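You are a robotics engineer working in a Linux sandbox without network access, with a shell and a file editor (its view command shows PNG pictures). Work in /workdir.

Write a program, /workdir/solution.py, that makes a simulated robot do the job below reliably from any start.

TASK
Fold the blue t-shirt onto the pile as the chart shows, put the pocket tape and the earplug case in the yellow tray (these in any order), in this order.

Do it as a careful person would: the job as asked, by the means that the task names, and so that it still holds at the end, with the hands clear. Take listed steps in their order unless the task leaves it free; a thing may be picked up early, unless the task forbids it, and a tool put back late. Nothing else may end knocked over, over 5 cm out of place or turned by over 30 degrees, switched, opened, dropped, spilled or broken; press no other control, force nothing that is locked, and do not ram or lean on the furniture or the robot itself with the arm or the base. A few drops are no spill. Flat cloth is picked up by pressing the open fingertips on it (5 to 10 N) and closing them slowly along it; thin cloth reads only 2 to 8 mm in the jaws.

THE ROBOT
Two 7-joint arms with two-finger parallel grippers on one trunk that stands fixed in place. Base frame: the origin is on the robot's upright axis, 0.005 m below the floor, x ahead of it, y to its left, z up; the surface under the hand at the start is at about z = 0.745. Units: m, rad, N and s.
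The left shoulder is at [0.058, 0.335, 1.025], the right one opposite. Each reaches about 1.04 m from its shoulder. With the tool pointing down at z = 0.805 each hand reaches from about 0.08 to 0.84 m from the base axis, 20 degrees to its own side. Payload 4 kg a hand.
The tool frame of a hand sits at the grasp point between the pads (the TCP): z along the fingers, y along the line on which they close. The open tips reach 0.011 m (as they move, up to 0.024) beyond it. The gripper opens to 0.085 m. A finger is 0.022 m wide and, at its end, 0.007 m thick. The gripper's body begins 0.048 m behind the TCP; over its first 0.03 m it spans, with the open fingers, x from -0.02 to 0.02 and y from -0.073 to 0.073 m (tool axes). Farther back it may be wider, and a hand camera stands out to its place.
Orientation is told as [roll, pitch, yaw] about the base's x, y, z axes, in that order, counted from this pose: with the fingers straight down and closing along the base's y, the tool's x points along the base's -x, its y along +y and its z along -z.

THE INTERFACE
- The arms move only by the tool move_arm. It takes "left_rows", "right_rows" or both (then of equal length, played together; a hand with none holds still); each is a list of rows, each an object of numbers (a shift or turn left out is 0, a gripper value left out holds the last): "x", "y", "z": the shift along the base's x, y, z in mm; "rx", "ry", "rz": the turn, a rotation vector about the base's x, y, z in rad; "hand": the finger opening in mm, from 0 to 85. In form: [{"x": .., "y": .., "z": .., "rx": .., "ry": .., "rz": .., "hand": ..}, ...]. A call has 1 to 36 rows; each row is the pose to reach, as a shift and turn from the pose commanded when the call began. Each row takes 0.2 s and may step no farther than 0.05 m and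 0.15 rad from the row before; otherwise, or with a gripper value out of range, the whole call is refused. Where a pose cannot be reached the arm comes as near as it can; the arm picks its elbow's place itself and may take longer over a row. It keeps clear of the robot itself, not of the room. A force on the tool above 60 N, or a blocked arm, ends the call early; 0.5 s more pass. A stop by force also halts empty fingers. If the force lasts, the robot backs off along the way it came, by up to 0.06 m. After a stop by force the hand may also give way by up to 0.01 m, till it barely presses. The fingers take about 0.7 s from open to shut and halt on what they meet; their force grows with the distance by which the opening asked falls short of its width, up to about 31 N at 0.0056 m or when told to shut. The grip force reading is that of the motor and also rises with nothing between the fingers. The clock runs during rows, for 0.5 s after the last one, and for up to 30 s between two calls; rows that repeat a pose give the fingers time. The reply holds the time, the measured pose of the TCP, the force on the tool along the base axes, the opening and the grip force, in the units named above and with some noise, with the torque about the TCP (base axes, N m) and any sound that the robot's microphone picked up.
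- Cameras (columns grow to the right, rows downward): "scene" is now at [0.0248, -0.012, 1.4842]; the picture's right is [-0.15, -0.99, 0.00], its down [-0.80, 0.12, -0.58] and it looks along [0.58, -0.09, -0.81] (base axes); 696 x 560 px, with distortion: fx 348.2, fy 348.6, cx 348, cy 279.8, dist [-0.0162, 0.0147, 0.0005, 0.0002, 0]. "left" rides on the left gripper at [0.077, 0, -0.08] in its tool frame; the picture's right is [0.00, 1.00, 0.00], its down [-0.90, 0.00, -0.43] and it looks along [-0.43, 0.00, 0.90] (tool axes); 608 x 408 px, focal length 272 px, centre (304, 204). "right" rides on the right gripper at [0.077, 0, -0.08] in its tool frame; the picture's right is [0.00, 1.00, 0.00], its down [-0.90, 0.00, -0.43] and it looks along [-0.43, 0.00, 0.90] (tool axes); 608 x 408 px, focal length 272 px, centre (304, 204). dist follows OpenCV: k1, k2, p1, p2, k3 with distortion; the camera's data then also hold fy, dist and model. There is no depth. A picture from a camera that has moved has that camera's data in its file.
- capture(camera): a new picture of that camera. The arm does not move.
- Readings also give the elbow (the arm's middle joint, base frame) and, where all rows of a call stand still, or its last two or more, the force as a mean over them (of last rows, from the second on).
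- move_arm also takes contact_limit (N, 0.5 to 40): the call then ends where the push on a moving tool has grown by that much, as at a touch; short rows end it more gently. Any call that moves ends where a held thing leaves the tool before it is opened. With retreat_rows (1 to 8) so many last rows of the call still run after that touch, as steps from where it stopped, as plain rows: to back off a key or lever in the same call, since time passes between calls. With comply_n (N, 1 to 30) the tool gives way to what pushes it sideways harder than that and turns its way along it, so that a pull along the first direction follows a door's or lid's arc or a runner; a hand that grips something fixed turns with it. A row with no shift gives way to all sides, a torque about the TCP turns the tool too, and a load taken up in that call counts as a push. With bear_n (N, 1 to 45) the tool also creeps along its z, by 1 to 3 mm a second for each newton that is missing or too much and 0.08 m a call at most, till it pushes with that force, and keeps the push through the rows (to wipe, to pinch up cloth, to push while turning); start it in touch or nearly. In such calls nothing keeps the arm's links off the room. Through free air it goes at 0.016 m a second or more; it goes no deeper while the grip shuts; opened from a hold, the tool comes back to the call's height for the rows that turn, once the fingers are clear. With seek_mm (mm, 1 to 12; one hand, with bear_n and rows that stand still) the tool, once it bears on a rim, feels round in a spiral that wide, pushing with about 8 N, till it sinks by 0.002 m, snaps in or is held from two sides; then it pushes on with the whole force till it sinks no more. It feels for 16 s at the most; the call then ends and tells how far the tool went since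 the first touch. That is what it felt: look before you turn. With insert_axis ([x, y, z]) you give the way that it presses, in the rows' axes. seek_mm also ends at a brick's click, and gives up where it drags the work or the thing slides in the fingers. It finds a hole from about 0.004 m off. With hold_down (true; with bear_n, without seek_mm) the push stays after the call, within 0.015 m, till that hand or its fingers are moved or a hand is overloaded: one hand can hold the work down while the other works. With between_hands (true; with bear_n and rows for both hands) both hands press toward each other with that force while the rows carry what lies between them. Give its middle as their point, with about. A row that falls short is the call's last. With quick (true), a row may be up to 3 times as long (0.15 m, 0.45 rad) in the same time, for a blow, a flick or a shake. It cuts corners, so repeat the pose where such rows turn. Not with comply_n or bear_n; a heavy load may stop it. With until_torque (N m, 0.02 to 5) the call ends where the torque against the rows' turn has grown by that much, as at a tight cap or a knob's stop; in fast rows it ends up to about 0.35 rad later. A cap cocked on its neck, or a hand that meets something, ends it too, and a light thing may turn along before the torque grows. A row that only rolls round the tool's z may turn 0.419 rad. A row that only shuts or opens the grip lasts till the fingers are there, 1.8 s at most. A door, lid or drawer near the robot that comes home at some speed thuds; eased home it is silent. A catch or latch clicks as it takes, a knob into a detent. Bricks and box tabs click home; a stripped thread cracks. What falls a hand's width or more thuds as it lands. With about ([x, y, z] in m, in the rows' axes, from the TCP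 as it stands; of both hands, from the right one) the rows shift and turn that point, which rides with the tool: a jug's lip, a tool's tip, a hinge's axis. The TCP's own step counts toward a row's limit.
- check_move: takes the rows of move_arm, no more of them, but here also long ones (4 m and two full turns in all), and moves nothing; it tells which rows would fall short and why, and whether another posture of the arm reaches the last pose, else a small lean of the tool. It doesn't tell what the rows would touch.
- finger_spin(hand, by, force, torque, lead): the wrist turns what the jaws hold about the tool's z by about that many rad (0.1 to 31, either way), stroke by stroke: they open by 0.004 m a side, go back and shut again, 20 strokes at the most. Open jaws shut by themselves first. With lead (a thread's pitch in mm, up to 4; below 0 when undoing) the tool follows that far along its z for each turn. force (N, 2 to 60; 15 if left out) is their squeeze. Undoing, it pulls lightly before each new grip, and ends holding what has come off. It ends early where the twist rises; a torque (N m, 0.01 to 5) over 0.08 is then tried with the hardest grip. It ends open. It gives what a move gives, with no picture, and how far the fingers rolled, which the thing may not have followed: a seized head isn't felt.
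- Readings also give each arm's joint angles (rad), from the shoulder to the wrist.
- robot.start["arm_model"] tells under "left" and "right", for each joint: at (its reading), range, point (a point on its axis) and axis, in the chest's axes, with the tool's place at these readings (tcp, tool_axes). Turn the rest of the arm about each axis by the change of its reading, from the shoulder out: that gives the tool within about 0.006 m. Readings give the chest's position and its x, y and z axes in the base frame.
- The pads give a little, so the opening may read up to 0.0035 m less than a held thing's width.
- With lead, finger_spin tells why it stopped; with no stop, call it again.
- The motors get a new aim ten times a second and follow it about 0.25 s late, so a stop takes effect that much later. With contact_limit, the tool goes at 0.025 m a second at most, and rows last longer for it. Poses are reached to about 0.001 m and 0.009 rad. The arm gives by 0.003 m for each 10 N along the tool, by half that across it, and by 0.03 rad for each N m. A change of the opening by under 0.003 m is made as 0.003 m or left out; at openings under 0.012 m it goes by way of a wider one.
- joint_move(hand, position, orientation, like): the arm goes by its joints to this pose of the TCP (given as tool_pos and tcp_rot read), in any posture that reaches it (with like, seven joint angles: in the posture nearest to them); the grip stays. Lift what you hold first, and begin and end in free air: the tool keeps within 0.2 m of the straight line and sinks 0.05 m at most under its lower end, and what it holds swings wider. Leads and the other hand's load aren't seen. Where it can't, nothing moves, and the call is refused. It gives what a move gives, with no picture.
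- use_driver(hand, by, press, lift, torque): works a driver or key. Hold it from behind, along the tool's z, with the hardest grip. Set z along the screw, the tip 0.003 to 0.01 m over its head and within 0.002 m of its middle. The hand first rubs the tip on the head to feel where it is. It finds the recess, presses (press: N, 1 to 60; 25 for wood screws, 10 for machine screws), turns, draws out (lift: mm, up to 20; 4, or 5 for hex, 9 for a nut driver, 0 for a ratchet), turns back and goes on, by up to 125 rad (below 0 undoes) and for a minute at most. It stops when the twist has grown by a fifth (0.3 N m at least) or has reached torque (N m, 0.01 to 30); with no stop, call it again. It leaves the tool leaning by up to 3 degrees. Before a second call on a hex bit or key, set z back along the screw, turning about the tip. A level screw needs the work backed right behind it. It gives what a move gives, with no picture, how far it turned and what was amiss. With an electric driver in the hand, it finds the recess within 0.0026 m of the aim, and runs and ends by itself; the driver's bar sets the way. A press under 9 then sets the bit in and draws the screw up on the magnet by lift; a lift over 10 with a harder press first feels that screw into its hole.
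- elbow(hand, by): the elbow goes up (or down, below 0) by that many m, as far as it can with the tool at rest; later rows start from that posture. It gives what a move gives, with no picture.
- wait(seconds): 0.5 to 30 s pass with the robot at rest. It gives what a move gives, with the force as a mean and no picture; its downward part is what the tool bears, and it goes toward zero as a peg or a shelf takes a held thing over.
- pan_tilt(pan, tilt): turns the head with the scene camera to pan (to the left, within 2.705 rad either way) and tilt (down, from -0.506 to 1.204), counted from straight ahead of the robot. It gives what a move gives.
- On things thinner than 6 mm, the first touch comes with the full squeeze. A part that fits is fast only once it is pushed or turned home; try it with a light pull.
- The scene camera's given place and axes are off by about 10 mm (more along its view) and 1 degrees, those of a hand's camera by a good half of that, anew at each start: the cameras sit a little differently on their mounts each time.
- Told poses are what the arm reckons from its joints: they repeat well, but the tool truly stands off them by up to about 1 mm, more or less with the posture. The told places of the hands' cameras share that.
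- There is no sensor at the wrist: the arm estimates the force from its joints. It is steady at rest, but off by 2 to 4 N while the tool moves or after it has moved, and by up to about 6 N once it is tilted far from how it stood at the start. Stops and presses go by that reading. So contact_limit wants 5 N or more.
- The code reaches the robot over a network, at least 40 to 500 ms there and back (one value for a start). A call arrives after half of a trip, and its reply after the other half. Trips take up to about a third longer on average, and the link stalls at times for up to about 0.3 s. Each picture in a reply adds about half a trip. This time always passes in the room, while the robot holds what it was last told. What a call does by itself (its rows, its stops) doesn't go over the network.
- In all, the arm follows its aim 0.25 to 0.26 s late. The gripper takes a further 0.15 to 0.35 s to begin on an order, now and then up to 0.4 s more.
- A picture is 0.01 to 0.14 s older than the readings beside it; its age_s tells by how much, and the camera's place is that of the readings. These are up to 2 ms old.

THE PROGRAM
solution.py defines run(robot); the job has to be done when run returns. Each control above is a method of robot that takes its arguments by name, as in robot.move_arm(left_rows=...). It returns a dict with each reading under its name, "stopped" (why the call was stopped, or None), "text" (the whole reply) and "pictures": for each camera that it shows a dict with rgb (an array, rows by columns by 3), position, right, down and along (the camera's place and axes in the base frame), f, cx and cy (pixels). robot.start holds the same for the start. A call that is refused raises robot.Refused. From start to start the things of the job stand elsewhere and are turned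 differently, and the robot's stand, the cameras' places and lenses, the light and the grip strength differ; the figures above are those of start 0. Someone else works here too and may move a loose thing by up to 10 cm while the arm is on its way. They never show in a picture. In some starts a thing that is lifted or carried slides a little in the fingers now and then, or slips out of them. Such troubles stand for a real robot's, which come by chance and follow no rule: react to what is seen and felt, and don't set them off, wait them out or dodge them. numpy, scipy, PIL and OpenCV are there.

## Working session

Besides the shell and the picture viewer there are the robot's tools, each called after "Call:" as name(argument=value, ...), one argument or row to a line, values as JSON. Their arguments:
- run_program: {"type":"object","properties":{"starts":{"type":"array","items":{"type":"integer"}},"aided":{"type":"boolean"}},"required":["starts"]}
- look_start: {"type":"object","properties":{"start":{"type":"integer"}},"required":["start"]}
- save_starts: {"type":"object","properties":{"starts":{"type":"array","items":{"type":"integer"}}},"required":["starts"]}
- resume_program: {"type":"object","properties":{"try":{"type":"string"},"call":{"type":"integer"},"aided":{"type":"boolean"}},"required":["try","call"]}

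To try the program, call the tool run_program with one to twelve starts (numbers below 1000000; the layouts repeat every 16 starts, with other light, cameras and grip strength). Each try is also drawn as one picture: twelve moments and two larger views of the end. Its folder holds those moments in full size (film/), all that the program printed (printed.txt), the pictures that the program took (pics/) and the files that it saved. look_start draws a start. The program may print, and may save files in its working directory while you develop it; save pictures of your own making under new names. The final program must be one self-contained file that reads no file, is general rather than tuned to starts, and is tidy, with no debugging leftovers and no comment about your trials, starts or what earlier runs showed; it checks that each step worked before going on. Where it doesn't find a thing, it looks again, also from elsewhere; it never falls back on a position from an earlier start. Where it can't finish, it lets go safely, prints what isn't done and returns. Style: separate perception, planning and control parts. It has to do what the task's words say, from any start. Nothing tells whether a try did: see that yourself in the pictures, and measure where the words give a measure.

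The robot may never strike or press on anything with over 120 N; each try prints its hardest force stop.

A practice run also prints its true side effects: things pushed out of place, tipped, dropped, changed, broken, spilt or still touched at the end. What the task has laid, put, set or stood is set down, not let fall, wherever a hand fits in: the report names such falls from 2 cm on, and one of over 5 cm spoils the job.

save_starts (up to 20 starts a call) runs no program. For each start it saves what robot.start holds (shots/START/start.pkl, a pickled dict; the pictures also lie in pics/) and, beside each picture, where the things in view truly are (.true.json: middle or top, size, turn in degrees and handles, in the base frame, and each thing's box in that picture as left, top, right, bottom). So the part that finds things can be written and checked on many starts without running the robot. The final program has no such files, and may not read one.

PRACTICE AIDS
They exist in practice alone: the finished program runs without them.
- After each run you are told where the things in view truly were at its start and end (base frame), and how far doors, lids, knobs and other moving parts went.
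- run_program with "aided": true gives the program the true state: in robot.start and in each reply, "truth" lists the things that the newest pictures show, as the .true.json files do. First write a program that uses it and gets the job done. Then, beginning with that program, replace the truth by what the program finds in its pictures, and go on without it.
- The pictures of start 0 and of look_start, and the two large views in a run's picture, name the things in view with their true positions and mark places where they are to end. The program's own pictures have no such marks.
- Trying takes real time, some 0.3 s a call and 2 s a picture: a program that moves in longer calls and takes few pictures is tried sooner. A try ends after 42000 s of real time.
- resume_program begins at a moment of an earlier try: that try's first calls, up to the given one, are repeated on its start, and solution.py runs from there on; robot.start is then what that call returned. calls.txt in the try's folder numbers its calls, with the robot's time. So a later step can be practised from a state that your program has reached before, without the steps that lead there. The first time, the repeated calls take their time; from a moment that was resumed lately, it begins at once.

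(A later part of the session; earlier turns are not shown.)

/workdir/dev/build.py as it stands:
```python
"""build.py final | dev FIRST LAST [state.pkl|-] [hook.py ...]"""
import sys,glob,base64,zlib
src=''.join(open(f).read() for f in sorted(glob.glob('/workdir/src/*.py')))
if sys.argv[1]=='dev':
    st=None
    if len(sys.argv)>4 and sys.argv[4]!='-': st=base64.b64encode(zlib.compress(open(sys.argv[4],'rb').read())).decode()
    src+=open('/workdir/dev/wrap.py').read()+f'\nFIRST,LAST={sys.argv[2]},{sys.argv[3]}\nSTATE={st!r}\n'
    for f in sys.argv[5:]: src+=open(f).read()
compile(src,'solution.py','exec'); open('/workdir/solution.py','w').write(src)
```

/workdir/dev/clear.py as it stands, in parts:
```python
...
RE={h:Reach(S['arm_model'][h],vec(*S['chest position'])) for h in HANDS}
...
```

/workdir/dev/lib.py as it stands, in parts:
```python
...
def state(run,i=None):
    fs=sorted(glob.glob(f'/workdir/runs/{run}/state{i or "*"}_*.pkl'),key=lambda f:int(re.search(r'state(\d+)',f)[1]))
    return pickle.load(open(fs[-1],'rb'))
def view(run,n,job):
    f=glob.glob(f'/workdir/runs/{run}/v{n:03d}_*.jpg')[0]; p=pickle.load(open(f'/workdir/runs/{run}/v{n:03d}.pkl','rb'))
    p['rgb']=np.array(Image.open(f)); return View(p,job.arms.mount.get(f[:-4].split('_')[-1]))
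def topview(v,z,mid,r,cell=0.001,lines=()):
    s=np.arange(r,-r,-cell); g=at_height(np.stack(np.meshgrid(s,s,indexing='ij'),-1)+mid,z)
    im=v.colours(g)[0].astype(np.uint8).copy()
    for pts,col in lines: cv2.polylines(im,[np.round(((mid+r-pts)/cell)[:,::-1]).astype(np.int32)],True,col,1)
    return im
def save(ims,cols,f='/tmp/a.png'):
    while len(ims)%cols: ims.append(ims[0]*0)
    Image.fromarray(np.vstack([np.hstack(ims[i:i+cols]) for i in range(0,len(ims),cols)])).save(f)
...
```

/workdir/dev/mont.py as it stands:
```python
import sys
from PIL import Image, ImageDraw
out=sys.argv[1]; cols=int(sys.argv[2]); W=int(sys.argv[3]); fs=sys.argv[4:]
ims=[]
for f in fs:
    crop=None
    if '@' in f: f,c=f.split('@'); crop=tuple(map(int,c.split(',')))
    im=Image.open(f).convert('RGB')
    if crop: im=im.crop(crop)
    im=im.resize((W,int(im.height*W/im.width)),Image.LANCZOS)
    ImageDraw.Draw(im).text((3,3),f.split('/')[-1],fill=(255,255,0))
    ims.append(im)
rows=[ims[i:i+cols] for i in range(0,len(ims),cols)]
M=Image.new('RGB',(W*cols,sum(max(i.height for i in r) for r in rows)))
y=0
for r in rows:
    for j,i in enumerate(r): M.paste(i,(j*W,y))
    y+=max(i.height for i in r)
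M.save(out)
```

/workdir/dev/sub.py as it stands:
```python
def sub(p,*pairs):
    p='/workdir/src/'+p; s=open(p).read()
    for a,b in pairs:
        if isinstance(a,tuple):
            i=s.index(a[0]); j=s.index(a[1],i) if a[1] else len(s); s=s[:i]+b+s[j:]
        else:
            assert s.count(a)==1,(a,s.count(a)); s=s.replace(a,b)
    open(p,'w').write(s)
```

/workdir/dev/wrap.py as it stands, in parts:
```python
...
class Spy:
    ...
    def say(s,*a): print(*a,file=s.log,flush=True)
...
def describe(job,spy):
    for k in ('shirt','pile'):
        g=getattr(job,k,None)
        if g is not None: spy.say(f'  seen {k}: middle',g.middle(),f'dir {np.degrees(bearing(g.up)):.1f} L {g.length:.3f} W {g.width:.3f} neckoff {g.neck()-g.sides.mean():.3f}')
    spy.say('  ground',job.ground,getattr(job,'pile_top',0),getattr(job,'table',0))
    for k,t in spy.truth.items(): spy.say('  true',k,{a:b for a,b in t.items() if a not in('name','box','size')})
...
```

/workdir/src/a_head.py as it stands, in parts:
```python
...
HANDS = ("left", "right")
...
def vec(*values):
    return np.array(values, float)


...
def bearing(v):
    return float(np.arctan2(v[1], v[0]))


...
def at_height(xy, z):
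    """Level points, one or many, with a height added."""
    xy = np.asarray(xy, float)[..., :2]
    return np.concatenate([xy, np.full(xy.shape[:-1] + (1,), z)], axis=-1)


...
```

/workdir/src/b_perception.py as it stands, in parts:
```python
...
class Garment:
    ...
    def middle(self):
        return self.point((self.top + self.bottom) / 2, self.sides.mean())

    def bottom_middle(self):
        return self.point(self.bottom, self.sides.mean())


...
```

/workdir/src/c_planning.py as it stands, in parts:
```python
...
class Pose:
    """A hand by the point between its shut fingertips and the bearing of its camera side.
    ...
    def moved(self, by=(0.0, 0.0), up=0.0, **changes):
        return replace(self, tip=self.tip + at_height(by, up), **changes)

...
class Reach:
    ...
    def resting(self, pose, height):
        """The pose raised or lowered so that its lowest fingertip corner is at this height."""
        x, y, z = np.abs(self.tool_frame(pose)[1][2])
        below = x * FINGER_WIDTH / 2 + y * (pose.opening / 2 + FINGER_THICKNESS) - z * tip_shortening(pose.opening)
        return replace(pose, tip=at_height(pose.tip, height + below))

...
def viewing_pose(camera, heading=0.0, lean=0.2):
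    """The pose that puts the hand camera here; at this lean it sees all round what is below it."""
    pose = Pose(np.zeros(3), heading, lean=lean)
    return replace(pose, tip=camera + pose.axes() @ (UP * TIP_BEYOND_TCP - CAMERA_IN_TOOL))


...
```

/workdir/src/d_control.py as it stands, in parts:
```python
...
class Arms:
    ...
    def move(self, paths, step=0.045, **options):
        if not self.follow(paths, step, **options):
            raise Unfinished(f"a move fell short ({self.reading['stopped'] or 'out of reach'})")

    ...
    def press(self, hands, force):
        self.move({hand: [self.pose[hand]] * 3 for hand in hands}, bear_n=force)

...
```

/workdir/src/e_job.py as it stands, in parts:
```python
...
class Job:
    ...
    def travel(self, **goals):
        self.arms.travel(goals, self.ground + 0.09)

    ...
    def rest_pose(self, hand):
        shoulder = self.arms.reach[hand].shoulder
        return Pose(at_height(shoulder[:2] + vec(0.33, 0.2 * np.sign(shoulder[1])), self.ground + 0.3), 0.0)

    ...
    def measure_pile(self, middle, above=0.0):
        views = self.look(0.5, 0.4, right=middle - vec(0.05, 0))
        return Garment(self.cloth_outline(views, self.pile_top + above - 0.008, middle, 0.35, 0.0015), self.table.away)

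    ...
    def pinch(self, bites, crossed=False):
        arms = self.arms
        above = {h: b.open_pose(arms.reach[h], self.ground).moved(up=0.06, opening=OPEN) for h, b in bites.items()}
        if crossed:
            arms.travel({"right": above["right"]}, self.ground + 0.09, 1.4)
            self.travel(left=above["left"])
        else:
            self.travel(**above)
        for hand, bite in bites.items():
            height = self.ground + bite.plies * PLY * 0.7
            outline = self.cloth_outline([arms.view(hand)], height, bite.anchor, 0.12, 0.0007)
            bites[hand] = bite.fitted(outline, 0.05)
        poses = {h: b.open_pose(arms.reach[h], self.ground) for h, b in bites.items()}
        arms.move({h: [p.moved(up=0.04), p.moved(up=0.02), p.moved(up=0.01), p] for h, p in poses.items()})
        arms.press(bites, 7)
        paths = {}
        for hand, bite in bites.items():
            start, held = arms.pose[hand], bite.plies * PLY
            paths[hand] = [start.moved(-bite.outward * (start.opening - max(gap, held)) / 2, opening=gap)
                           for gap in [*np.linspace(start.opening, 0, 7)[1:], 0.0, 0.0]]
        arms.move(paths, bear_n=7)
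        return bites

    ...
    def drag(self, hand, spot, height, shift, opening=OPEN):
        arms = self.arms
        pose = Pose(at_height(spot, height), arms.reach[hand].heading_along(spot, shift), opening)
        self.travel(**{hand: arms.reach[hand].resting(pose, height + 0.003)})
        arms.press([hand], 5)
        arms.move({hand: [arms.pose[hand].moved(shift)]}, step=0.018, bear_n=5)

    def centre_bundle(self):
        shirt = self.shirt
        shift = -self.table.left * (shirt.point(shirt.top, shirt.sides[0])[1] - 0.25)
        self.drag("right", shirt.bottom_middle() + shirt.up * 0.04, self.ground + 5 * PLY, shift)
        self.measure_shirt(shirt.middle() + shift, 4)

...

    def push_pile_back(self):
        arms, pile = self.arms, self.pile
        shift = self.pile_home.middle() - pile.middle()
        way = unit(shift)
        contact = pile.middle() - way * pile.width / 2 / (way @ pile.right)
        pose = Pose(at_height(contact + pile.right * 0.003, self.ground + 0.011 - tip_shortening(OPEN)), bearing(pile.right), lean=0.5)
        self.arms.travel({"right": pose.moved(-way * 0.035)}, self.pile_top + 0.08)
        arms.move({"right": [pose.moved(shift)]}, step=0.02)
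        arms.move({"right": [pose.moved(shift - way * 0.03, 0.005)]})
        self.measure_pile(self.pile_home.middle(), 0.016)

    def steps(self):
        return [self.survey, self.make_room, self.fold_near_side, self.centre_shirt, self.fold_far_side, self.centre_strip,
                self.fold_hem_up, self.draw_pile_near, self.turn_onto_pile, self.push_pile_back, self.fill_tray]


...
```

View /tmp/a.png

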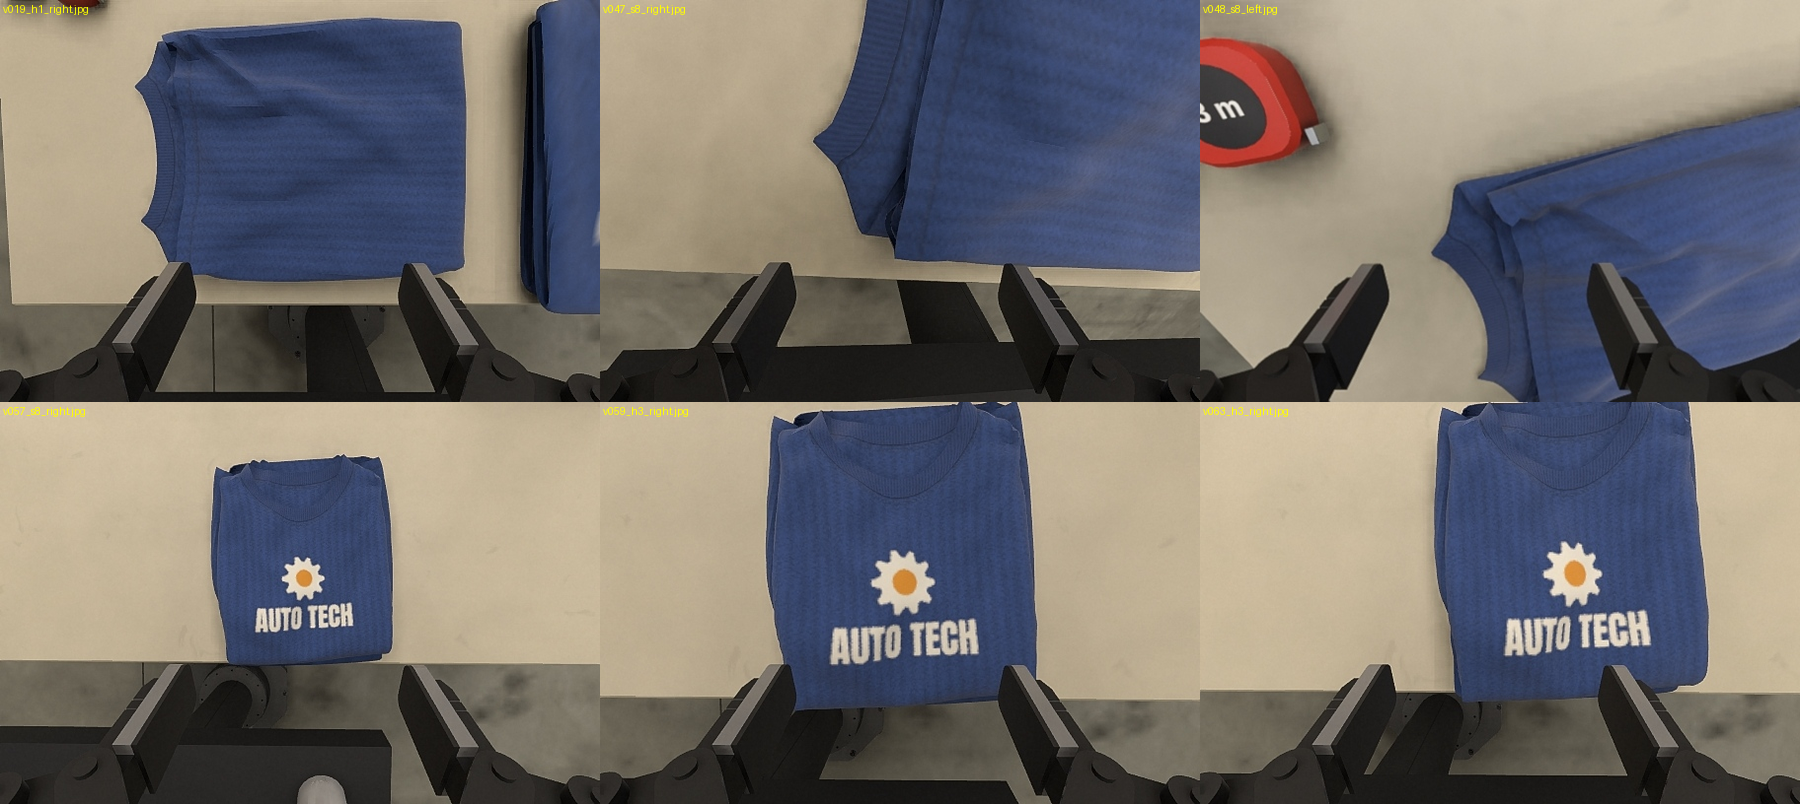

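```bash
cd /workdir; grep -E "true blue|STEP|true folded" runs/011_start0/log.txt | cut -c1-400 | awk '/STEP/{print;next} /blue/{print;next} {if(!s[$0]++)print}' | tail -32; echo; grep -E "true blue" runs/013_start0/log.txt | cut -c1-400 | sed -n 3,4p; echo; awk '/STEP 9/,0' runs/011_start0/log.txt | cut -c1-220 | head -24; awk '/STEP 9/,0' runs/012_start0/log.txt | cut -c1-220 | head -20
```

```text
=== STEP 0 survey
  true blue t-shirt {'centre': [0.732, -0.195, 0.747], 'corners': [[1.104, -0.022, 0.747], [0.36, -0.023, 0.747], [0.484, -0.563, 0.747], [0.981, -0.563, 0.747]], 'top_z': 0.752, 'own_corners': [[0.981, -0.563, 0.747], [0.484, -0.563, 0.747], [0.37, -0.013, 0.747], [1.094, -0.013, 0.746]], 'lies_open': 1.0, 'neck': [0.732, 0.118, 0.747]}
  true folded t-shirtTrue {'centre': [0.569, -0.753, 0.774], 'yaw': -86.0, 'tilt': 0, 'foot_top_z': [0.765, 0.784]}
  true folded t-shirtFalse {'centre': [0.585, -0.756, 0.754], 'yaw': -89.0, 'tilt': 0, 'foot_top_z': [0.742, 0.767]}
=== STEP 1 make_room
  true blue t-shirt {'centre': [0.732, -0.195, 0.747], 'corners': [[1.104, -0.022, 0.747], [0.36, -0.023, 0.747], [0.484, -0.563, 0.747], [0.981, -0.563, 0.747]], 'top_z': 0.752, 'own_corners': [[0.981, -0.563, 0.747], [0.484, -0.563, 0.747], [0.37, -0.013, 0.747], [1.094, -0.013, 0.746]], 'lies_open': 1.0, 'neck': [0.732, 0.118, 0.747]}
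=== STEP 2 fold_near_side
  true blue t-shirt {'centre': [0.547, -0.191, 0.749], 'corners': [[0.872, -0.018, 0.747], [0.366, 0.109, 0.756], [0.355, -0.556, 0.751], [0.748, -0.558, 0.747]], 'top_z': 0.766, 'own_corners': [[0.748, -0.558, 0.747], [0.449, -0.551, 0.756], [0.576, -0.01, 0.757], [0.862, -0.008, 0.746]], 'lies_open': 0.8, 'neck': [0.5, 0.12, 0.747]}
=== STEP 3 centre_shirt
  true blue t-shirt {'centre': [0.552, -0.046, 0.749], 'corners': [[0.872, 0.13, 0.747], [0.366, 0.252, 0.756], [0.364, -0.415, 0.751], [0.76, -0.408, 0.747]], 'top_z': 0.766, 'own_corners': [[0.76, -0.408, 0.747], [0.459, -0.41, 0.756], [0.578, 0.133, 0.757], [0.862, 0.139, 0.746]], 'lies_open': 0.8, 'neck': [0.5, 0.266, 0.747]}
=== STEP 4 fold_far_side
  true blue t-shirt {'centre': [0.502, -0.046, 0.752], 'corners': [[0.627, 0.26, 0.749], [0.367, 0.252, 0.756], [0.367, -0.415, 0.751], [0.64, -0.407, 0.751]], 'top_z': 0.781, 'own_corners': [[0.543, -0.404, 0.761], [0.461, -0.408, 0.756], [0.578, 0.132, 0.752], [0.46, 0.11, 0.775]], 'lies_open': 0.53, 'neck': [0.502, 0.265, 0.747]}
=== STEP 5 centre_strip
  true blue t-shirt {'centre': [0.503, 0.057, 0.752], 'corners': [[0.626, 0.364, 0.749], [0.369, 0.355, 0.756], [0.368, -0.312, 0.751], [0.641, -0.305, 0.751]], 'top_z': 0.781, 'own_corners': [[0.544, -0.301, 0.761], [0.462, -0.306, 0.756], [0.579, 0.236, 0.752], [0.461, 0.21, 0.775]], 'lies_open': 0.53, 'neck': [0.502, 0.369, 0.747]}
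=== STEP 6 fold_hem_up
  true blue t-shirt {'centre': [0.504, 0.195, 0.757], 'corners': [[0.627, 0.364, 0.749], [0.365, 0.355, 0.766], [0.377, 0.036, 0.769], [0.639, 0.042, 0.754]], 'top_z': 0.784, 'own_corners': [[0.577, 0.344, 0.753], [0.405, 0.337, 0.753], [0.579, 0.242, 0.751], [0.466, 0.22, 0.771]], 'lies_open': 0.27, 'neck': [0.502, 0.372, 0.747]}
=== STEP 7 draw_pile_near
  true blue t-shirt {'centre': [0.504, 0.195, 0.757], 'corners': [[0.627, 0.364, 0.749], [0.365, 0.355, 0.766], [0.377, 0.036, 0.769], [0.639, 0.042, 0.754]], 'top_z': 0.784, 'own_corners': [[0.577, 0.344, 0.753], [0.405, 0.337, 0.753], [0.579, 0.242, 0.751], [0.466, 0.22, 0.771]], 'lies_open': 0.27, 'neck': [0.502, 0.372, 0.747]}
  true folded t-shirtTrue {'centre': [0.513, -0.194, 0.774], 'yaw': -90.0, 'tilt': 0, 'foot_top_z': [0.765, 0.784]}
  true folded t-shirtFalse {'centre': [0.531, -0.203, 0.754], 'yaw': -93.0, 'tilt': 0, 'foot_top_z': [0.742, 0.767]}
=== STEP 8 turn_onto_pile
  true blue t-shirt {'centre': [0.506, -0.204, 0.794], 'corners': [[0.343, -0.066, 0.799], [0.332, -0.324, 0.804], [0.649, -0.374, 0.781], [0.653, -0.04, 0.792]], 'top_z': 0.82, 'own_corners': [[0.663, -0.115, 0.791], [0.658, -0.329, 0.788], [0.596, -0.189, 0.803], [0.565, -0.205, 0.789]], 'lies_open': 0.31, 'neck': [0.684, -0.22, 0.786]}
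=== STEP 9 push_pile_back
  true blue t-shirt {'centre': [0.56, -0.775, 0.794], 'corners': [[0.396, -0.638, 0.799], [0.387, -0.896, 0.803], [0.704, -0.943, 0.779], [0.706, -0.609, 0.792]], 'top_z': 0.82, 'own_corners': [[0.716, -0.684, 0.791], [0.712, -0.899, 0.788], [0.649, -0.759, 0.802], [0.619, -0.776, 0.789]], 'lies_open': 0.31, 'neck': [0.738, -0.789, 0.786]}
  true folded t-shirtTrue {'centre': [0.568, -0.763, 0.775], 'yaw': -91.0, 'tilt': 0, 'foot_top_z': [0.765, 0.784]}
  true folded t-shirtFalse {'centre': [0.588, -0.741, 0.754], 'yaw': -92.0, 'tilt': 0, 'foot_top_z': [0.742, 0.767]}

  true blue t-shirt {'centre': [0.504, 0.083, 0.756], 'corners': [[0.628, 0.26, 0.749], [0.367, 0.25, 0.751], [0.376, -0.081, 0.753], [0.636, -0.072, 0.747]], 'top_z': 0.783, 'own_corners': [[0.577, 0.237, 0.753], [0.405, 0.226, 0.754], [0.58, 0.134, 0.751], [0.465, 0.106, 0.764]], 'lies_open': 0.27, 'neck': [0.503, 0.266, 0.747]}
  true blue t-shirt {'centre': [0.488, -0.289, 0.798], 'corners': [[0.659, -0.151, 0.795], [0.34, -0.172, 0.791], [0.359, -0.434, 0.806], [0.675, -0.41, 0.788]], 'top_z': 0.836, 'own_corners': [[0.621, -0.206, 0.803], [0.64, -0.372, 0.801], [0.496, -0.231, 0.809], [0.458, -0.31, 0.789]], 'lies_open': 0.28, 'neck': [0.653, -0.28, 0.79]}

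=== STEP 9 push_pile_back
171 move_arm t=345.5 real=1541 {'right_rows': 14}
      r [0.4938, -0.0183, 0.8841] F [0.4, 1.3, 1.6] w 0.0852 g 0.1 q [-2.  -1.2 -2.   1.  -0.5  1.6 -1.9]
REFUSED joint_move it found no way there; nothing moved
REFUSED joint_move it found no way there; nothing moved
172 move_arm t=347.4 real=1543 {'right_rows': 4}
      r [0.4941, -0.0201, 0.7645] F [0.3, 0.1, -0.4] w 0.0852 g 0.0 q [-2.  -1.3 -2.1  1.1 -0.6  1.4 -1.9]
173 move_arm t=354.1 real=1681 {'right_rows': 30}
      r [0.5546, -0.6082, 0.775] F [-0.4, 10.9, 20.6] w 0.088 g 1.8 q [-2.9 -1.1 -2.2  1.6 -0.6  0.6 -0.8]
Traceback (most recent call last):
  File "solution.py", line 1093, in run
    try: step()
         ~~~~^^
  File "solution.py", line 1036, in push_pile_back
    arms.move({"right": [pose.moved(shift)]}, step=0.02)
    ~~~~~~~~~^^^^^^^^^^^^^^^^^^^^^^^^^^^^^^^^^^^^^^^^^^^
  File "solution.py", line 1119, in move
    else: old(self,paths,step,**o)
          ~~~^^^^^^^^^^^^^^^^^^^^^
  File "solution.py", line 703, in move
    raise Unfinished(f"a move fell short ({self.reading['stopped'] or 'out of reach'})")
sol.Unfinished: a move fell short (out of reach)

174 capture left
```

```bash
cd /workdir && ls runs/011_start0/v*_s4* runs/010_start0/v*_s4* runs/010_start5/v*_s4* runs/008_start*/v*_s4* 2>/dev/null | tr '\n' ' '; nproc; free -g | head -2
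```

```text
runs/008_start0/v078_s4_left.jpg runs/008_start0/v079_s4_right.jpg runs/008_start0/v083_s4_left.jpg runs/008_start0/v084_s4_right.jpg runs/008_start0/v086_s4_left.jpg runs/008_start0/v087_s4_right.jpg runs/008_start0/v088_s4_scene.jpg runs/008_start0/v090_s4_left.jpg runs/008_start0/v091_s4_right.jpg runs/008_start0/v092_s4_scene.jpg runs/008_start0/v095_s4_left.jpg runs/008_start0/v096_s4_right.jpg runs/008_start4/v078_s4_left.jpg runs/008_start4/v079_s4_right.jpg runs/008_start4/v083_s4_left.jpg runs/008_start4/v084_s4_right.jpg runs/008_start4/v086_s4_left.jpg runs/008_start4/v087_s4_right.jpg runs/008_start4/v088_s4_scene.jpg runs/008_start4/v090_s4_left.jpg runs/008_start4/v091_s4_right.jpg runs/008_start4/v092_s4_scene.jpg runs/008_start4/v095_s4_left.jpg runs/008_start4/v096_s4_right.jpg runs/011_start0/v087_s4_left.jpg runs/011_start0/v088_s4_right.jpg runs/011_start0/v095_s4_left.jpg runs/011_start0/v096_s4_right.jpg 2
               total        used        free      shared  buff/cache   available
Mem:               3           0           3           0           0           3
```

```bash
cd /workdir && python3 dev/mont.py /tmp/a.png 4 450 runs/008_start0/v078_s4_left.jpg runs/008_start0/v083_s4_left.jpg runs/008_start0/v090_s4_left.jpg runs/008_start0/v095_s4_left.jpg runs/008_start4/v078_s4_left.jpg runs/008_start4/v095_s4_left.jpg runs/011_start0/v087_s4_left.jpg runs/011_start0/v095_s4_left.jpg; for r in 008_start0 008_start4; do awk '/STEP 4/,/STEP 5/' runs/$r/log.txt | grep -E "true blue|^      [lr]" | cut -c1-380; done
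```

```text
      l [0.8351, 0.1212, 0.9343] F [0.9, -0.9, 2.9] w 0.0848 g 0.1 q [ 0.1  1.1 -0.2  0.5 -0.1  1.2  0.8]
      r [0.7298, -0.4064, 0.9326] F [-0.7, 1.0, 1.7] w 0.0852 g 0.0 q [-0.2  1.1 -0.5  0.6  0.4  1.6 -1.6]
      l [0.8358, 0.1197, 0.8335] F [0.1, -1.3, 2.1] w 0.0848 g 0.0 q [ 0.1  1.2 -0.3  0.5 -0.1  1.1  0.8]
      r [0.7304, -0.4059, 0.8321] F [0.9, 0.0, -0.7] w 0.0852 g 0.1 q [-0.3  1.1 -0.5  0.7  0.4  1.3 -1.6]
      l [0.8431, 0.1126, 0.7766] F [0.3, 0.3, 2.5] w 0.032 g 0.1 q [ 0.1  1.3 -0.3  0.5 -0.1  1.   0.9]
      r [0.7312, -0.4057, 0.7729] F [-0.7, -0.9, -0.3] w 0.032 g 0.1 q [-0.3  1.2 -0.5  0.8  0.5  1.2 -1.6]
      l [0.8448, 0.1111, 0.7721] F [0.1, -0.7, 2.3] w 0.032 g 0.1 q [ 0.1  1.3 -0.3  0.5 -0.1  1.   0.9]
      r [0.7322, -0.4057, 0.7703] F [-1.1, -0.9, 7.5] w 0.0324 g 1.1 q [-0.3  1.2 -0.5  0.8  0.5  1.2 -1.6]
      l [0.8373, 0.1007, 0.7724] F [0.3, 1.1, 7.3] w 0.0028 g 5.6 q [ 0.1  1.3 -0.3  0.6 -0.1  0.9  0.9]
      r [0.7188, -0.4058, 0.7709] F [2.0, -0.8, 6.6] w 0.0 g 24.4 q [-0.3  1.2 -0.5  0.9  0.5  1.2 -1.7]
      l [0.6154, 0.1001, 0.9963] F [-1.2, -0.3, 0.8] w 0.0024 g 4.1 q [-0.1  0.7 -0.5  1.2 -0.1  1.2  1.3]
      r [0.6223, -0.4077, 0.8623] F [0.2, -0.2, 1.5] w 0.0 g 25.4 q [-0.4  0.8 -0.5  1.3  0.4  1.1 -1.7]
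      l [0.3986, 0.0947, 0.7865] F [0.5, -0.4, 0.0] w 0.0024 g 4.4 q [-0.1  0.9 -0.6  1.9  0.   0.6  1.8]
      r [0.5289, -0.408, 0.7796] F [0.2, -1.6, 1.0] w 0.0 g 24.9 q [-0.5  0.8 -0.5  1.7  0.5  0.7 -1.8]
      l [0.3679, 0.1161, 0.8332] F [-0.5, 0.9, 0.5] w 0.0164 g 0.2 q [-0.2  0.7 -0.7  2.  -0.   0.7  1.8]
      r [0.4916, -0.4078, 0.8278] F [0.1, 0.3, 1.1] w 0.016 g 0.1 q [-0.5  0.7 -0.5  1.8  0.4  0.8 -1.8]
      l [0.4217, 0.1172, 1.0995] F [0.5, 1.9, 1.3] w 0.0852 g 0.1 q [-0.1  0.  -0.8  1.8  0.4  1.1 -0.9]
      r [0.3762, -0.283, 1.099] F [2.0, 0.6, -0.7] w 0.0852 g 0.0 q [-0.5 -0.3 -0.5  2.  -0.2  1.   0.1]
  true blue t-shirt {'centre': [0.491, -0.065, 0.752], 'corners': [[0.609, 0.242, 0.751], [0.359, 0.239, 0.75], [0.348, -0.432, 0.748], [0.732, -0.366, 0.747]], 'top_z': 0.775, 'own_corners': [[0.732, -0.366, 0.747], [0.442, -0.426, 0.756], [0.568, 0.112, 0.752], [0.394, 0.106, 0.763]], 'lies_open': 0.57, 'neck': [0.485, 0.247, 0.747]}
      l [0.8544, 0.1233, 0.9217] F [1.8, 1.0, 0.1] w 0.0851 g 0.0 q [ 0.1  1.1 -0.2  0.5 -0.2  1.1  0.7]
      r [0.7555, -0.3994, 0.9208] F [-0.2, 0.8, 1.2] w 0.0851 g 0.0 q [-0.2  1.1 -0.6  0.5  0.6  1.5 -1.6]
      l [0.8553, 0.1216, 0.8233] F [2.3, -0.9, 1.5] w 0.0851 g 0.2 q [ 0.1  1.2 -0.2  0.5 -0.2  1.   0.8]
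      r [0.7565, -0.398, 0.8202] F [-0.7, -1.0, 1.1] w 0.0851 g 0.2 q [-0.2  1.2 -0.6  0.6  0.5  1.4 -1.6]
      l [0.8576, 0.1191, 0.762] F [1.7, -0.7, 1.4] w 0.032 g 0.0 q [ 0.1  1.3 -0.2  0.5 -0.2  0.9  0.8]
      r [0.7563, -0.3993, 0.7596] F [-1.1, -0.1, 1.2] w 0.032 g 0.0 q [-0.2  1.3 -0.6  0.6  0.6  1.3 -1.6]
      l [0.8605, 0.1175, 0.7601] F [1.2, -0.1, 4.2] w 0.0324 g 0.2 q [ 0.1  1.3 -0.2  0.5 -0.2  0.9  0.8]
      r [0.7565, -0.3993, 0.7589] F [-2.1, 0.2, 5.4] w 0.0324 g 0.7 q [-0.2  1.3 -0.6  0.6  0.6  1.3 -1.6]
      l [0.852, 0.1077, 0.7601] F [1.6, -0.3, 7.6] w 0.0029 g 30.3 q [ 0.1  1.3 -0.2  0.6 -0.2  0.9  0.8]
      r [0.7442, -0.3994, 0.7591] F [0.8, -0.6, 6.5] w 0.0 g 22.6 q [-0.3  1.3 -0.6  0.7  0.6  1.3 -1.7]
      l [0.6437, 0.1032, 0.9698] F [0.8, -1.5, 0.9] w 0.0029 g 30.2 q [-0.1  0.8 -0.5  1.1 -0.1  1.2  1.3]
      r [0.6579, -0.4019, 0.8389] F [0.5, -0.2, -0.9] w 0.0 g 23.5 q [-0.4  1.  -0.6  1.1  0.6  1.2 -1.8]
      l [0.4407, 0.0962, 0.7746] F [1.1, -1.3, 0.2] w 0.0029 g 29.8 q [-0.1  0.9 -0.6  1.7  0.   0.8  1.9]
      r [0.5759, -0.4042, 0.7681] F [-0.4, 0.6, 0.4] w 0.0 g 23.1 q [-0.5  0.9 -0.6  1.6  0.6  0.9 -1.9]
      l [0.4115, 0.12, 0.8211] F [0.5, -0.9, -0.5] w 0.016 g 0.0 q [-0.2  0.8 -0.6  1.8 -0.   0.8  1.9]
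      r [0.5391, -0.4059, 0.8145] F [0.6, 0.5, 0.3] w 0.016 g 0.1 q [-0.5  0.8 -0.6  1.7  0.6  0.9 -1.9]
      l [0.4438, 0.1204, 1.0862] F [1.9, 0.7, 0.7] w 0.0851 g 0.0 q [ 0.3  0.1 -0.4  1.8  0.4  1.  -0.9]
      r [0.4053, -0.2788, 1.0874] F [-0.8, 1.1, 1.0] w 0.0851 g 0.1 q [-0.7 -0.3 -0.7  2.  -0.2  0.9  0.1]
  true blue t-shirt {'centre': [0.516, -0.056, 0.74], 'corners': [[0.631, 0.247, 0.737], [0.38, 0.242, 0.736], [0.395, -0.43, 0.739], [0.771, -0.35, 0.738]], 'top_z': 0.771, 'own_corners': [[0.771, -0.35, 0.738], [0.494, -0.417, 0.753], [0.586, 0.119, 0.743], [0.423, 0.114, 0.75]], 'lies_open': 0.56, 'neck': [0.506, 0.251, 0.734]}
```

View /tmp/a.png

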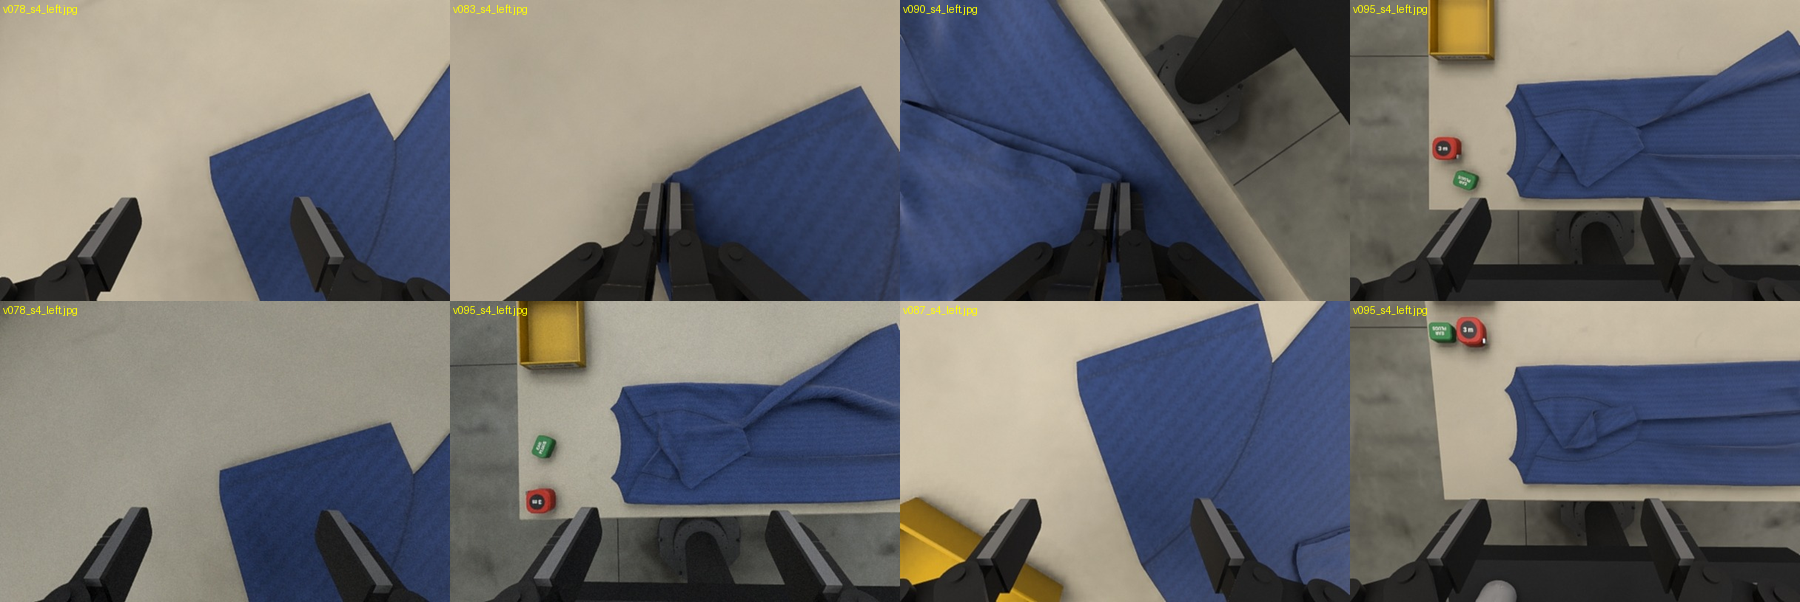

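```bash
cd /workdir && cat > /tmp/t.py <<'E'
exec(open('dev/lib.py').read())
j=state('013_start0')
def dots(ps): return [(np.array(p[:2])+np.array([[-1,-1],[1,-1],[1,1],[-1,1]])*0.002,(255,0,0)) for p in ps]
a=topview(view('013_start0',9,j),0.783,vec(0.507,-0.289),0.2,0.0007)
v=view('013_start0',61,j); v.rgb=np.clip(v.rgb*1.6,0,255)
b=topview(v,0.798,vec(0.507,-0.289),0.2,0.0007,dots([[0.659,-0.151],[0.34,-0.172],[0.359,-0.434],[0.675,-0.41],[0.621,-0.206],[0.64,-0.372],[0.653,-0.28]]))
c=topview(view('013_start0',57,j),0.805,vec(0.507,-0.289),0.2,0.0007)
save([a,b,c],3)
E
python3 /tmp/t.py
```

```text
(no output)
```

View /tmp/a.png

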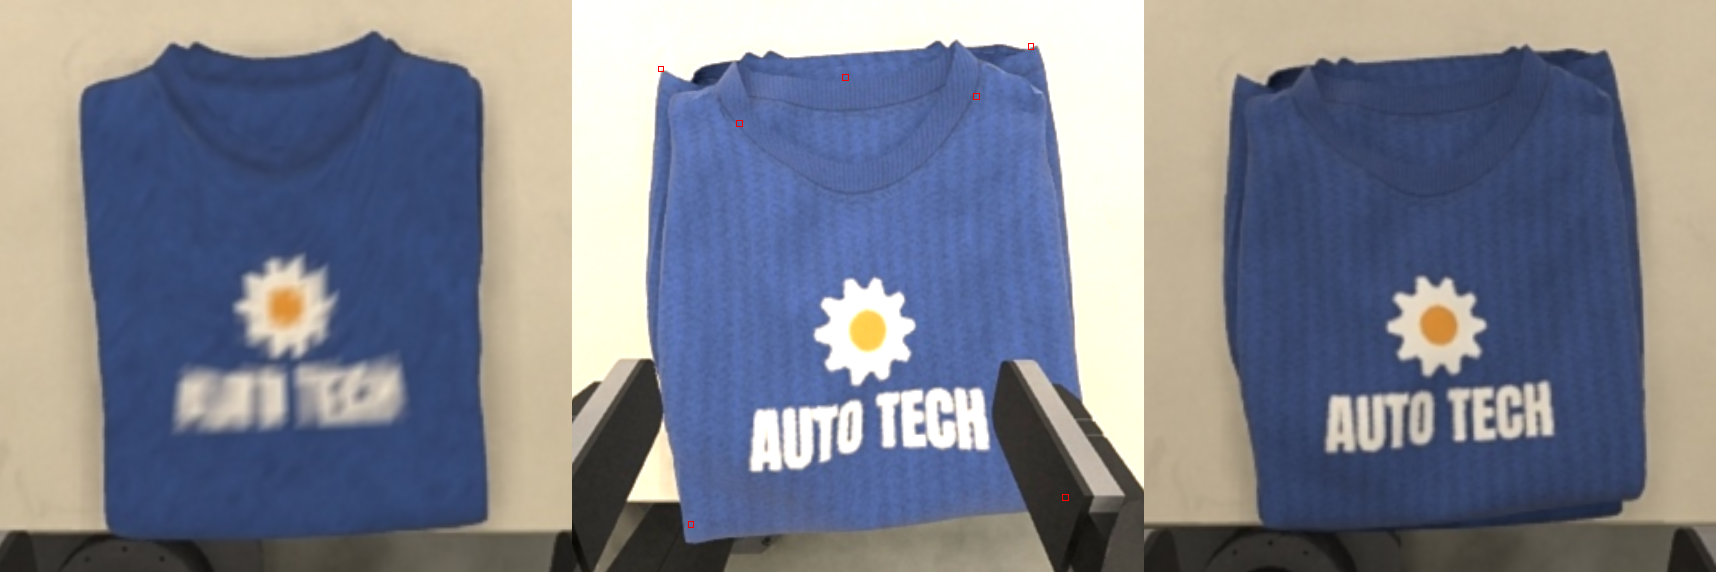

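```bash
cd /workdir && grep -c REFUSED runs/01[123]*/log.txt; cat > /tmp/e.py <<'E'
exec(open('dev/sub.py').read())
sub('e_job.py',
(("    def push_pile_back","    def steps"),'''    def push_pile_back(self):
        arms, reach, home = self.arms, self.arms.reach["right"], self.pile_home
        pile = self.measure_pile(self.pile.middle(), 0.016)
        start, end = (reach.resting(Pose(at_height(p.middle() - p.right * (self.pile.width / 2 + 0.005), self.ground), bearing(p.right), 0.07, 0.22),
                                    self.ground + 0.003) for p in (pile, home))
        arms.travel({"right": start.moved(-pile.right * 0.03)}, self.pile_top + 0.08)
        arms.move({"right": [start, end]}, step=0.018)
        arms.move({"right": [end.moved(-home.right * 0.03, 0.005)]})
        self.measure_pile(home.middle(), 0.016)

'''),
("[*np.linspace(start.opening, 0, 7)[1:], 0.0, 0.0]","[*np.arange(start.opening, 0.012, -0.006)[1:], 0.0, 0.0, 0.0]"))
E
python3 /tmp/e.py
cat > dev/h_x.py <<'E'
def scan(job,spy,hand,mid,z):
    tag=spy.tag; spy.k+=1; spy.tag=f'h{spy.k}'
    for d in ((0,0),(0.07,0.02),(-0.01,0.075),(-0.03,-0.05)):
        job.arms.travel({hand:viewing_pose(at_height(mid+d+vec(-0.04,0),z+0.34),lean=0.35)},z+0.08,) ; job.arms.view(hand)
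    spy.tag=tag; spy.say('SCAN',spy.k,mid,z); describe(job,spy)
def stroke(job,spy,side,hold,force=4):
    arms,p=job.arms,job.pile; top=job.pile_top
    line=p.bottom_middle()+p.right*side*0.085
    def on(h,u,z): return arms.reach[h].resting(Pose(at_height(line+p.up*u,top),bearing(p.up),0.05),top+z)
    arms.travel({'right':on('right',0.25,0.025)},top+0.09,1.0)
    if hold:
        arms.travel({'left':on('left',0.03,0.025)},top+0.09)
        arms.move({'left':[arms.pose['left']]*3},bear_n=12,hold_down=True)
    arms.press(['right'],force)
    spy.capture(camera='scene')
    arms.move({'right':[arms.pose['right'].moved(p.up*0.04)]},step=0.006,bear_n=force)
    spy.capture(camera='left');spy.capture(camera='right')
    arms.move({h:[arms.pose[h].moved(up=0.07)] for h in (HANDS if hold else ['right'])})
    if hold: arms.travel({'left':job.rest_pose('left')},top+0.09)
    scan(job,spy,'right',p.middle(),top)
def hook(job,spy):
    def pre():
        s=vec(0,-0.10); job.drag('right',job.pile.middle()+vec(0,-0.07),job.pile_top,s); job.pile=job.measure_pile(job.pile.middle()+s)
        job.centre_bundle()
    def post():
        p=job.pile
        scan(job,spy,'right',p.middle(),job.pile_top)
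        stroke(job,spy,1,True)
        stroke(job,spy,-1,False,3)
    def post2():
        job.pile=job.measure_pile(job.pile.middle(),0.016)
        stroke(job,spy,-1,True)
    st=job.steps(); st[7]=pre; st[9:9]=[post,post2]
    job.steps=lambda:st
    job.__class__.__getstate__=lambda s:{k:v for k,v in s.__dict__.items() if k!='steps'}
E
python3 dev/build.py dev 7 13 runs/011_start0/state8_call139.pkl dev/h_x.py; python3 -c "
exec(open('dev/clear.py').read()); r=RE['right']; print(r.shoulder,r.shortest,r.longest,r.hand_length)"
```

```text
runs/011_start0/log.txt:2
runs/011_start12/log.txt:0
runs/011_start5/log.txt:0
runs/012_start0/log.txt:0
runs/013_start0/log.txt:0
[ 0.06  -0.33   1.025] 0.26523018025777634 0.7172263998358648 0.33350008077543386
```

Call:
resume_program(
  try="011_start0",
  call=139,
  aided=true,
)

```text
start 0: the program ran to its end; ended at 343 s after 27 calls; force stops 0; side effects: ww pile was pushed out of place; ww tray was pushed out of place; ww tee is still touched; picture: runs/014_start0/film.png
truly, at the start (base frame, m): blue t-shirt middle [0.732, -0.195, 0.747], its own corners (two of the hem, then the upper outer ends) [[0.981, -0.563, 0.747], [0.484, -0.563, 0.747], [0.37, -0.013, 0.747], [1.094, -0.013, 0.746]], the middle of its top edge [0.732, 0.118, 0.747], 100% lying open; pocket tape middle [0.387, 0.184, 0.758], turned -173.0 degrees; yellow tray top [0.537, 0.229, 0.749], turned -90.0 degrees; earplug case middle [0.394, 0.355, 0.755], turned 70.0 degrees; yellow tray middle [0.537, 0.229, 0.76], turned -90.0 degrees
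truly, at the end (base frame, m): blue t-shirt middle [0.501, 0.089, 0.761], its own corners (two of the hem, then the upper outer ends) [[0.565, 0.247, 0.756], [0.408, 0.201, 0.816], [0.575, 0.146, 0.751], [0.462, 0.114, 0.765]], the middle of its top edge [0.493, 0.254, 0.791], 26% lying open; pocket tape middle [0.691, 0.345, 0.758], turned -90.0 degrees; yellow tray middle [0.839, 0.365, 0.76], turned -90.0 degrees
FAILED in turn_onto_pile Unfinished('a move fell short (stopped in row 4 (left hand): the held thing left the tool; the commanded pose is now the measured one)')
real 307
```

```bash
cd /workdir && awk '/STEP 8/,/Traceback/' runs/014_start0/log.txt | cut -c1-200; echo; awk '/STEP 8/,/seen/' runs/013_start0/log.txt | cut -c1-200 | sed -n 9,24p; python3 dev/mont.py /tmp/a.png 3 600 runs/014_start0/v02[567]*.jpg
```

```text
=== STEP 8 turn_onto_pile
17 move_arm t=329.2 real=109 {'right_rows': 12, 'left_rows': 12}
      l [0.616, 0.2586, 0.8583] F [0.2, -0.4, 0.8] w 0.0848 g 0.1 q [-0.5  1.1 -1.1  1.3  0.8  1.2 -0.4]
      r [0.3968, 0.2542, 0.8586] F [0.8, 0.1, 1.5] w 0.0852 g 0.0 q [ 1.   1.3 -0.7  0.4  0.8  1.7 -1.1]
18 move_arm t=330.4 real=109 {'right_rows': 2, 'left_rows': 2}
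      l [0.6149, 0.2595, 0.8318] F [-0.7, 0.5, 0.6] w 0.0848 g 0.0 q [-0.5  1.1 -1.1  1.3  0.8  1.2 -0.4]
      r [0.3968, 0.2547, 0.8327] F [0.1, 0.0, 0.2] w 0.0852 g 0.2 q [ 1.   1.3 -0.7  0.4  0.8  1.7 -1.1]
19 capture right
20 capture left
21 move_arm t=332.3 real=122 {'right_rows': 4, 'left_rows': 4}
      l [0.6192, 0.2623, 0.7732] F [-0.6, -0.5, 2.6] w 0.048 g 0.4 q [-0.4  1.2 -1.   1.4  0.8  1.1 -0.4]
      r [0.3876, 0.2555, 0.7729] F [0.4, -0.2, 1.8] w 0.0484 g 0.5 q [ 1.   1.4 -0.8  0.5  0.8  1.6 -1.1]
22 move_arm t=333.6 real=141 {'right_rows': 3, 'left_rows': 3, 'bear_n': 7}
      l [0.6195, 0.2621, 0.7714] F [0.3, -0.1, 4.7] w 0.048 g 1.2 q [-0.4  1.2 -1.   1.4  0.8  1.1 -0.4]
      r [0.3876, 0.2557, 0.7711] F [-0.4, 0.8, 5.2] w 0.0488 g 1.2 q [ 1.   1.4 -0.8  0.5  0.8  1.6 -1.1]
23 move_arm t=340.8 real=273 {'right_rows': 9, 'left_rows': 9, 'bear_n': 7}
      l [0.6173, 0.2471, 0.7776] F [-0.2, 0.7, 6.7] w 0.0072 g 5.7 q [-0.4  1.2 -1.   1.4  0.8  1.1 -0.5]
      r [0.3919, 0.2414, 0.7772] F [0.8, 0.7, 7.0] w 0.006 g 15.5 q [ 0.9  1.3 -0.8  0.6  0.8  1.5 -1.2]
24 move_arm t=342.2 real=296 {'left_rows': 36, 'right_rows': 36} stopped in row 4 (left hand): the held thing left the tool; the commanded pose is now the measured one
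      l [0.6165, 0.2026, 0.8557] F [-0.6, 1.1, 1.7] w 0.0 g 21.3 q [-0.3  1.  -1.   1.3  0.8  1.3 -0.6]
      r [0.391, 0.1979, 0.8545] F [-0.4, -0.2, 0.2] w 0.0044 g 30.5 q [ 0.7  1.1 -0.8  1.   0.8  1.4 -1.2]
Traceback (most recent call last):

48 capture left
49 move_arm t=371.1 real=340 {'right_rows': 4, 'left_rows': 4}
      l [0.6141, 0.2561, 0.7727] F [0.1, 1.1, 3.0] w 0.048 g 1.2 q [-0.4  1.2 -1.   1.4  0.8  1.1 -0.5]
      r [0.3703, 0.2413, 0.7734] F [0.2, 1.6, 2.0] w 0.0484 g 0.1 q [ 0.9  1.3 -0.7  0.6  0.8  1.5 -1.2]
50 move_arm t=372.4 real=362 {'right_rows': 3, 'left_rows': 3, 'bear_n': 7}
      l [0.6138, 0.2563, 0.7713] F [-2.8, 0.7, 6.0] w 0.0484 g 0.8 q [-0.4  1.2 -1.   1.4  0.8  1.1 -0.5]
      r [0.3709, 0.2411, 0.7711] F [0.2, 0.3, 5.9] w 0.0484 g 0.8 q [ 0.9  1.3 -0.7  0.6  0.8  1.5 -1.2]
51 move_arm t=375.0 real=419 {'right_rows': 8, 'left_rows': 8, 'bear_n': 7}
      l [0.6125, 0.2407, 0.7794] F [-1.9, 0.1, 7.5] w 0.0048 g 18.8 q [-0.4  1.1 -1.   1.4  0.8  1.1 -0.5]
      r [0.3739, 0.2267, 0.776] F [0.6, 1.4, 7.0] w 0.0056 g 20.5 q [ 0.9  1.3 -0.7  0.7  0.8  1.5 -1.2]
52 move_arm t=383.6 real=577 {'left_rows': 36, 'right_rows': 36}
      l [0.4512, -0.1768, 1.0306] F [1.4, -0.9, 0.6] w 0.0024 g 30.7 q [ 0.7  0.8 -0.7  0.9  0.7  1.5 -2.7]
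      r [0.4625, -0.4183, 1.0306] F [-0.1, 1.1, -0.8] w 0.0052 g 19.0 q [-1.2  1.  -2.   1.8  1.   1.5  1. ]
53 move_arm t=386.9 real=637 {'left_rows': 13, 'right_rows': 13}
      l [0.6272, -0.1683, 0.8259] F [-0.8, -0.2, 3.3] w 0.0024 g 30.9 q [ 0.6  1.3 -0.7  0.4  0.7  1.4 -2.3]
      r [0.6412, -0.4067, 0.8254] F [-0.4, 0.3, 0.8] w 0.0052 g 18.6 q [-0.6  1.3 -1.5  1.2  1.3  1.6  1.2]
```

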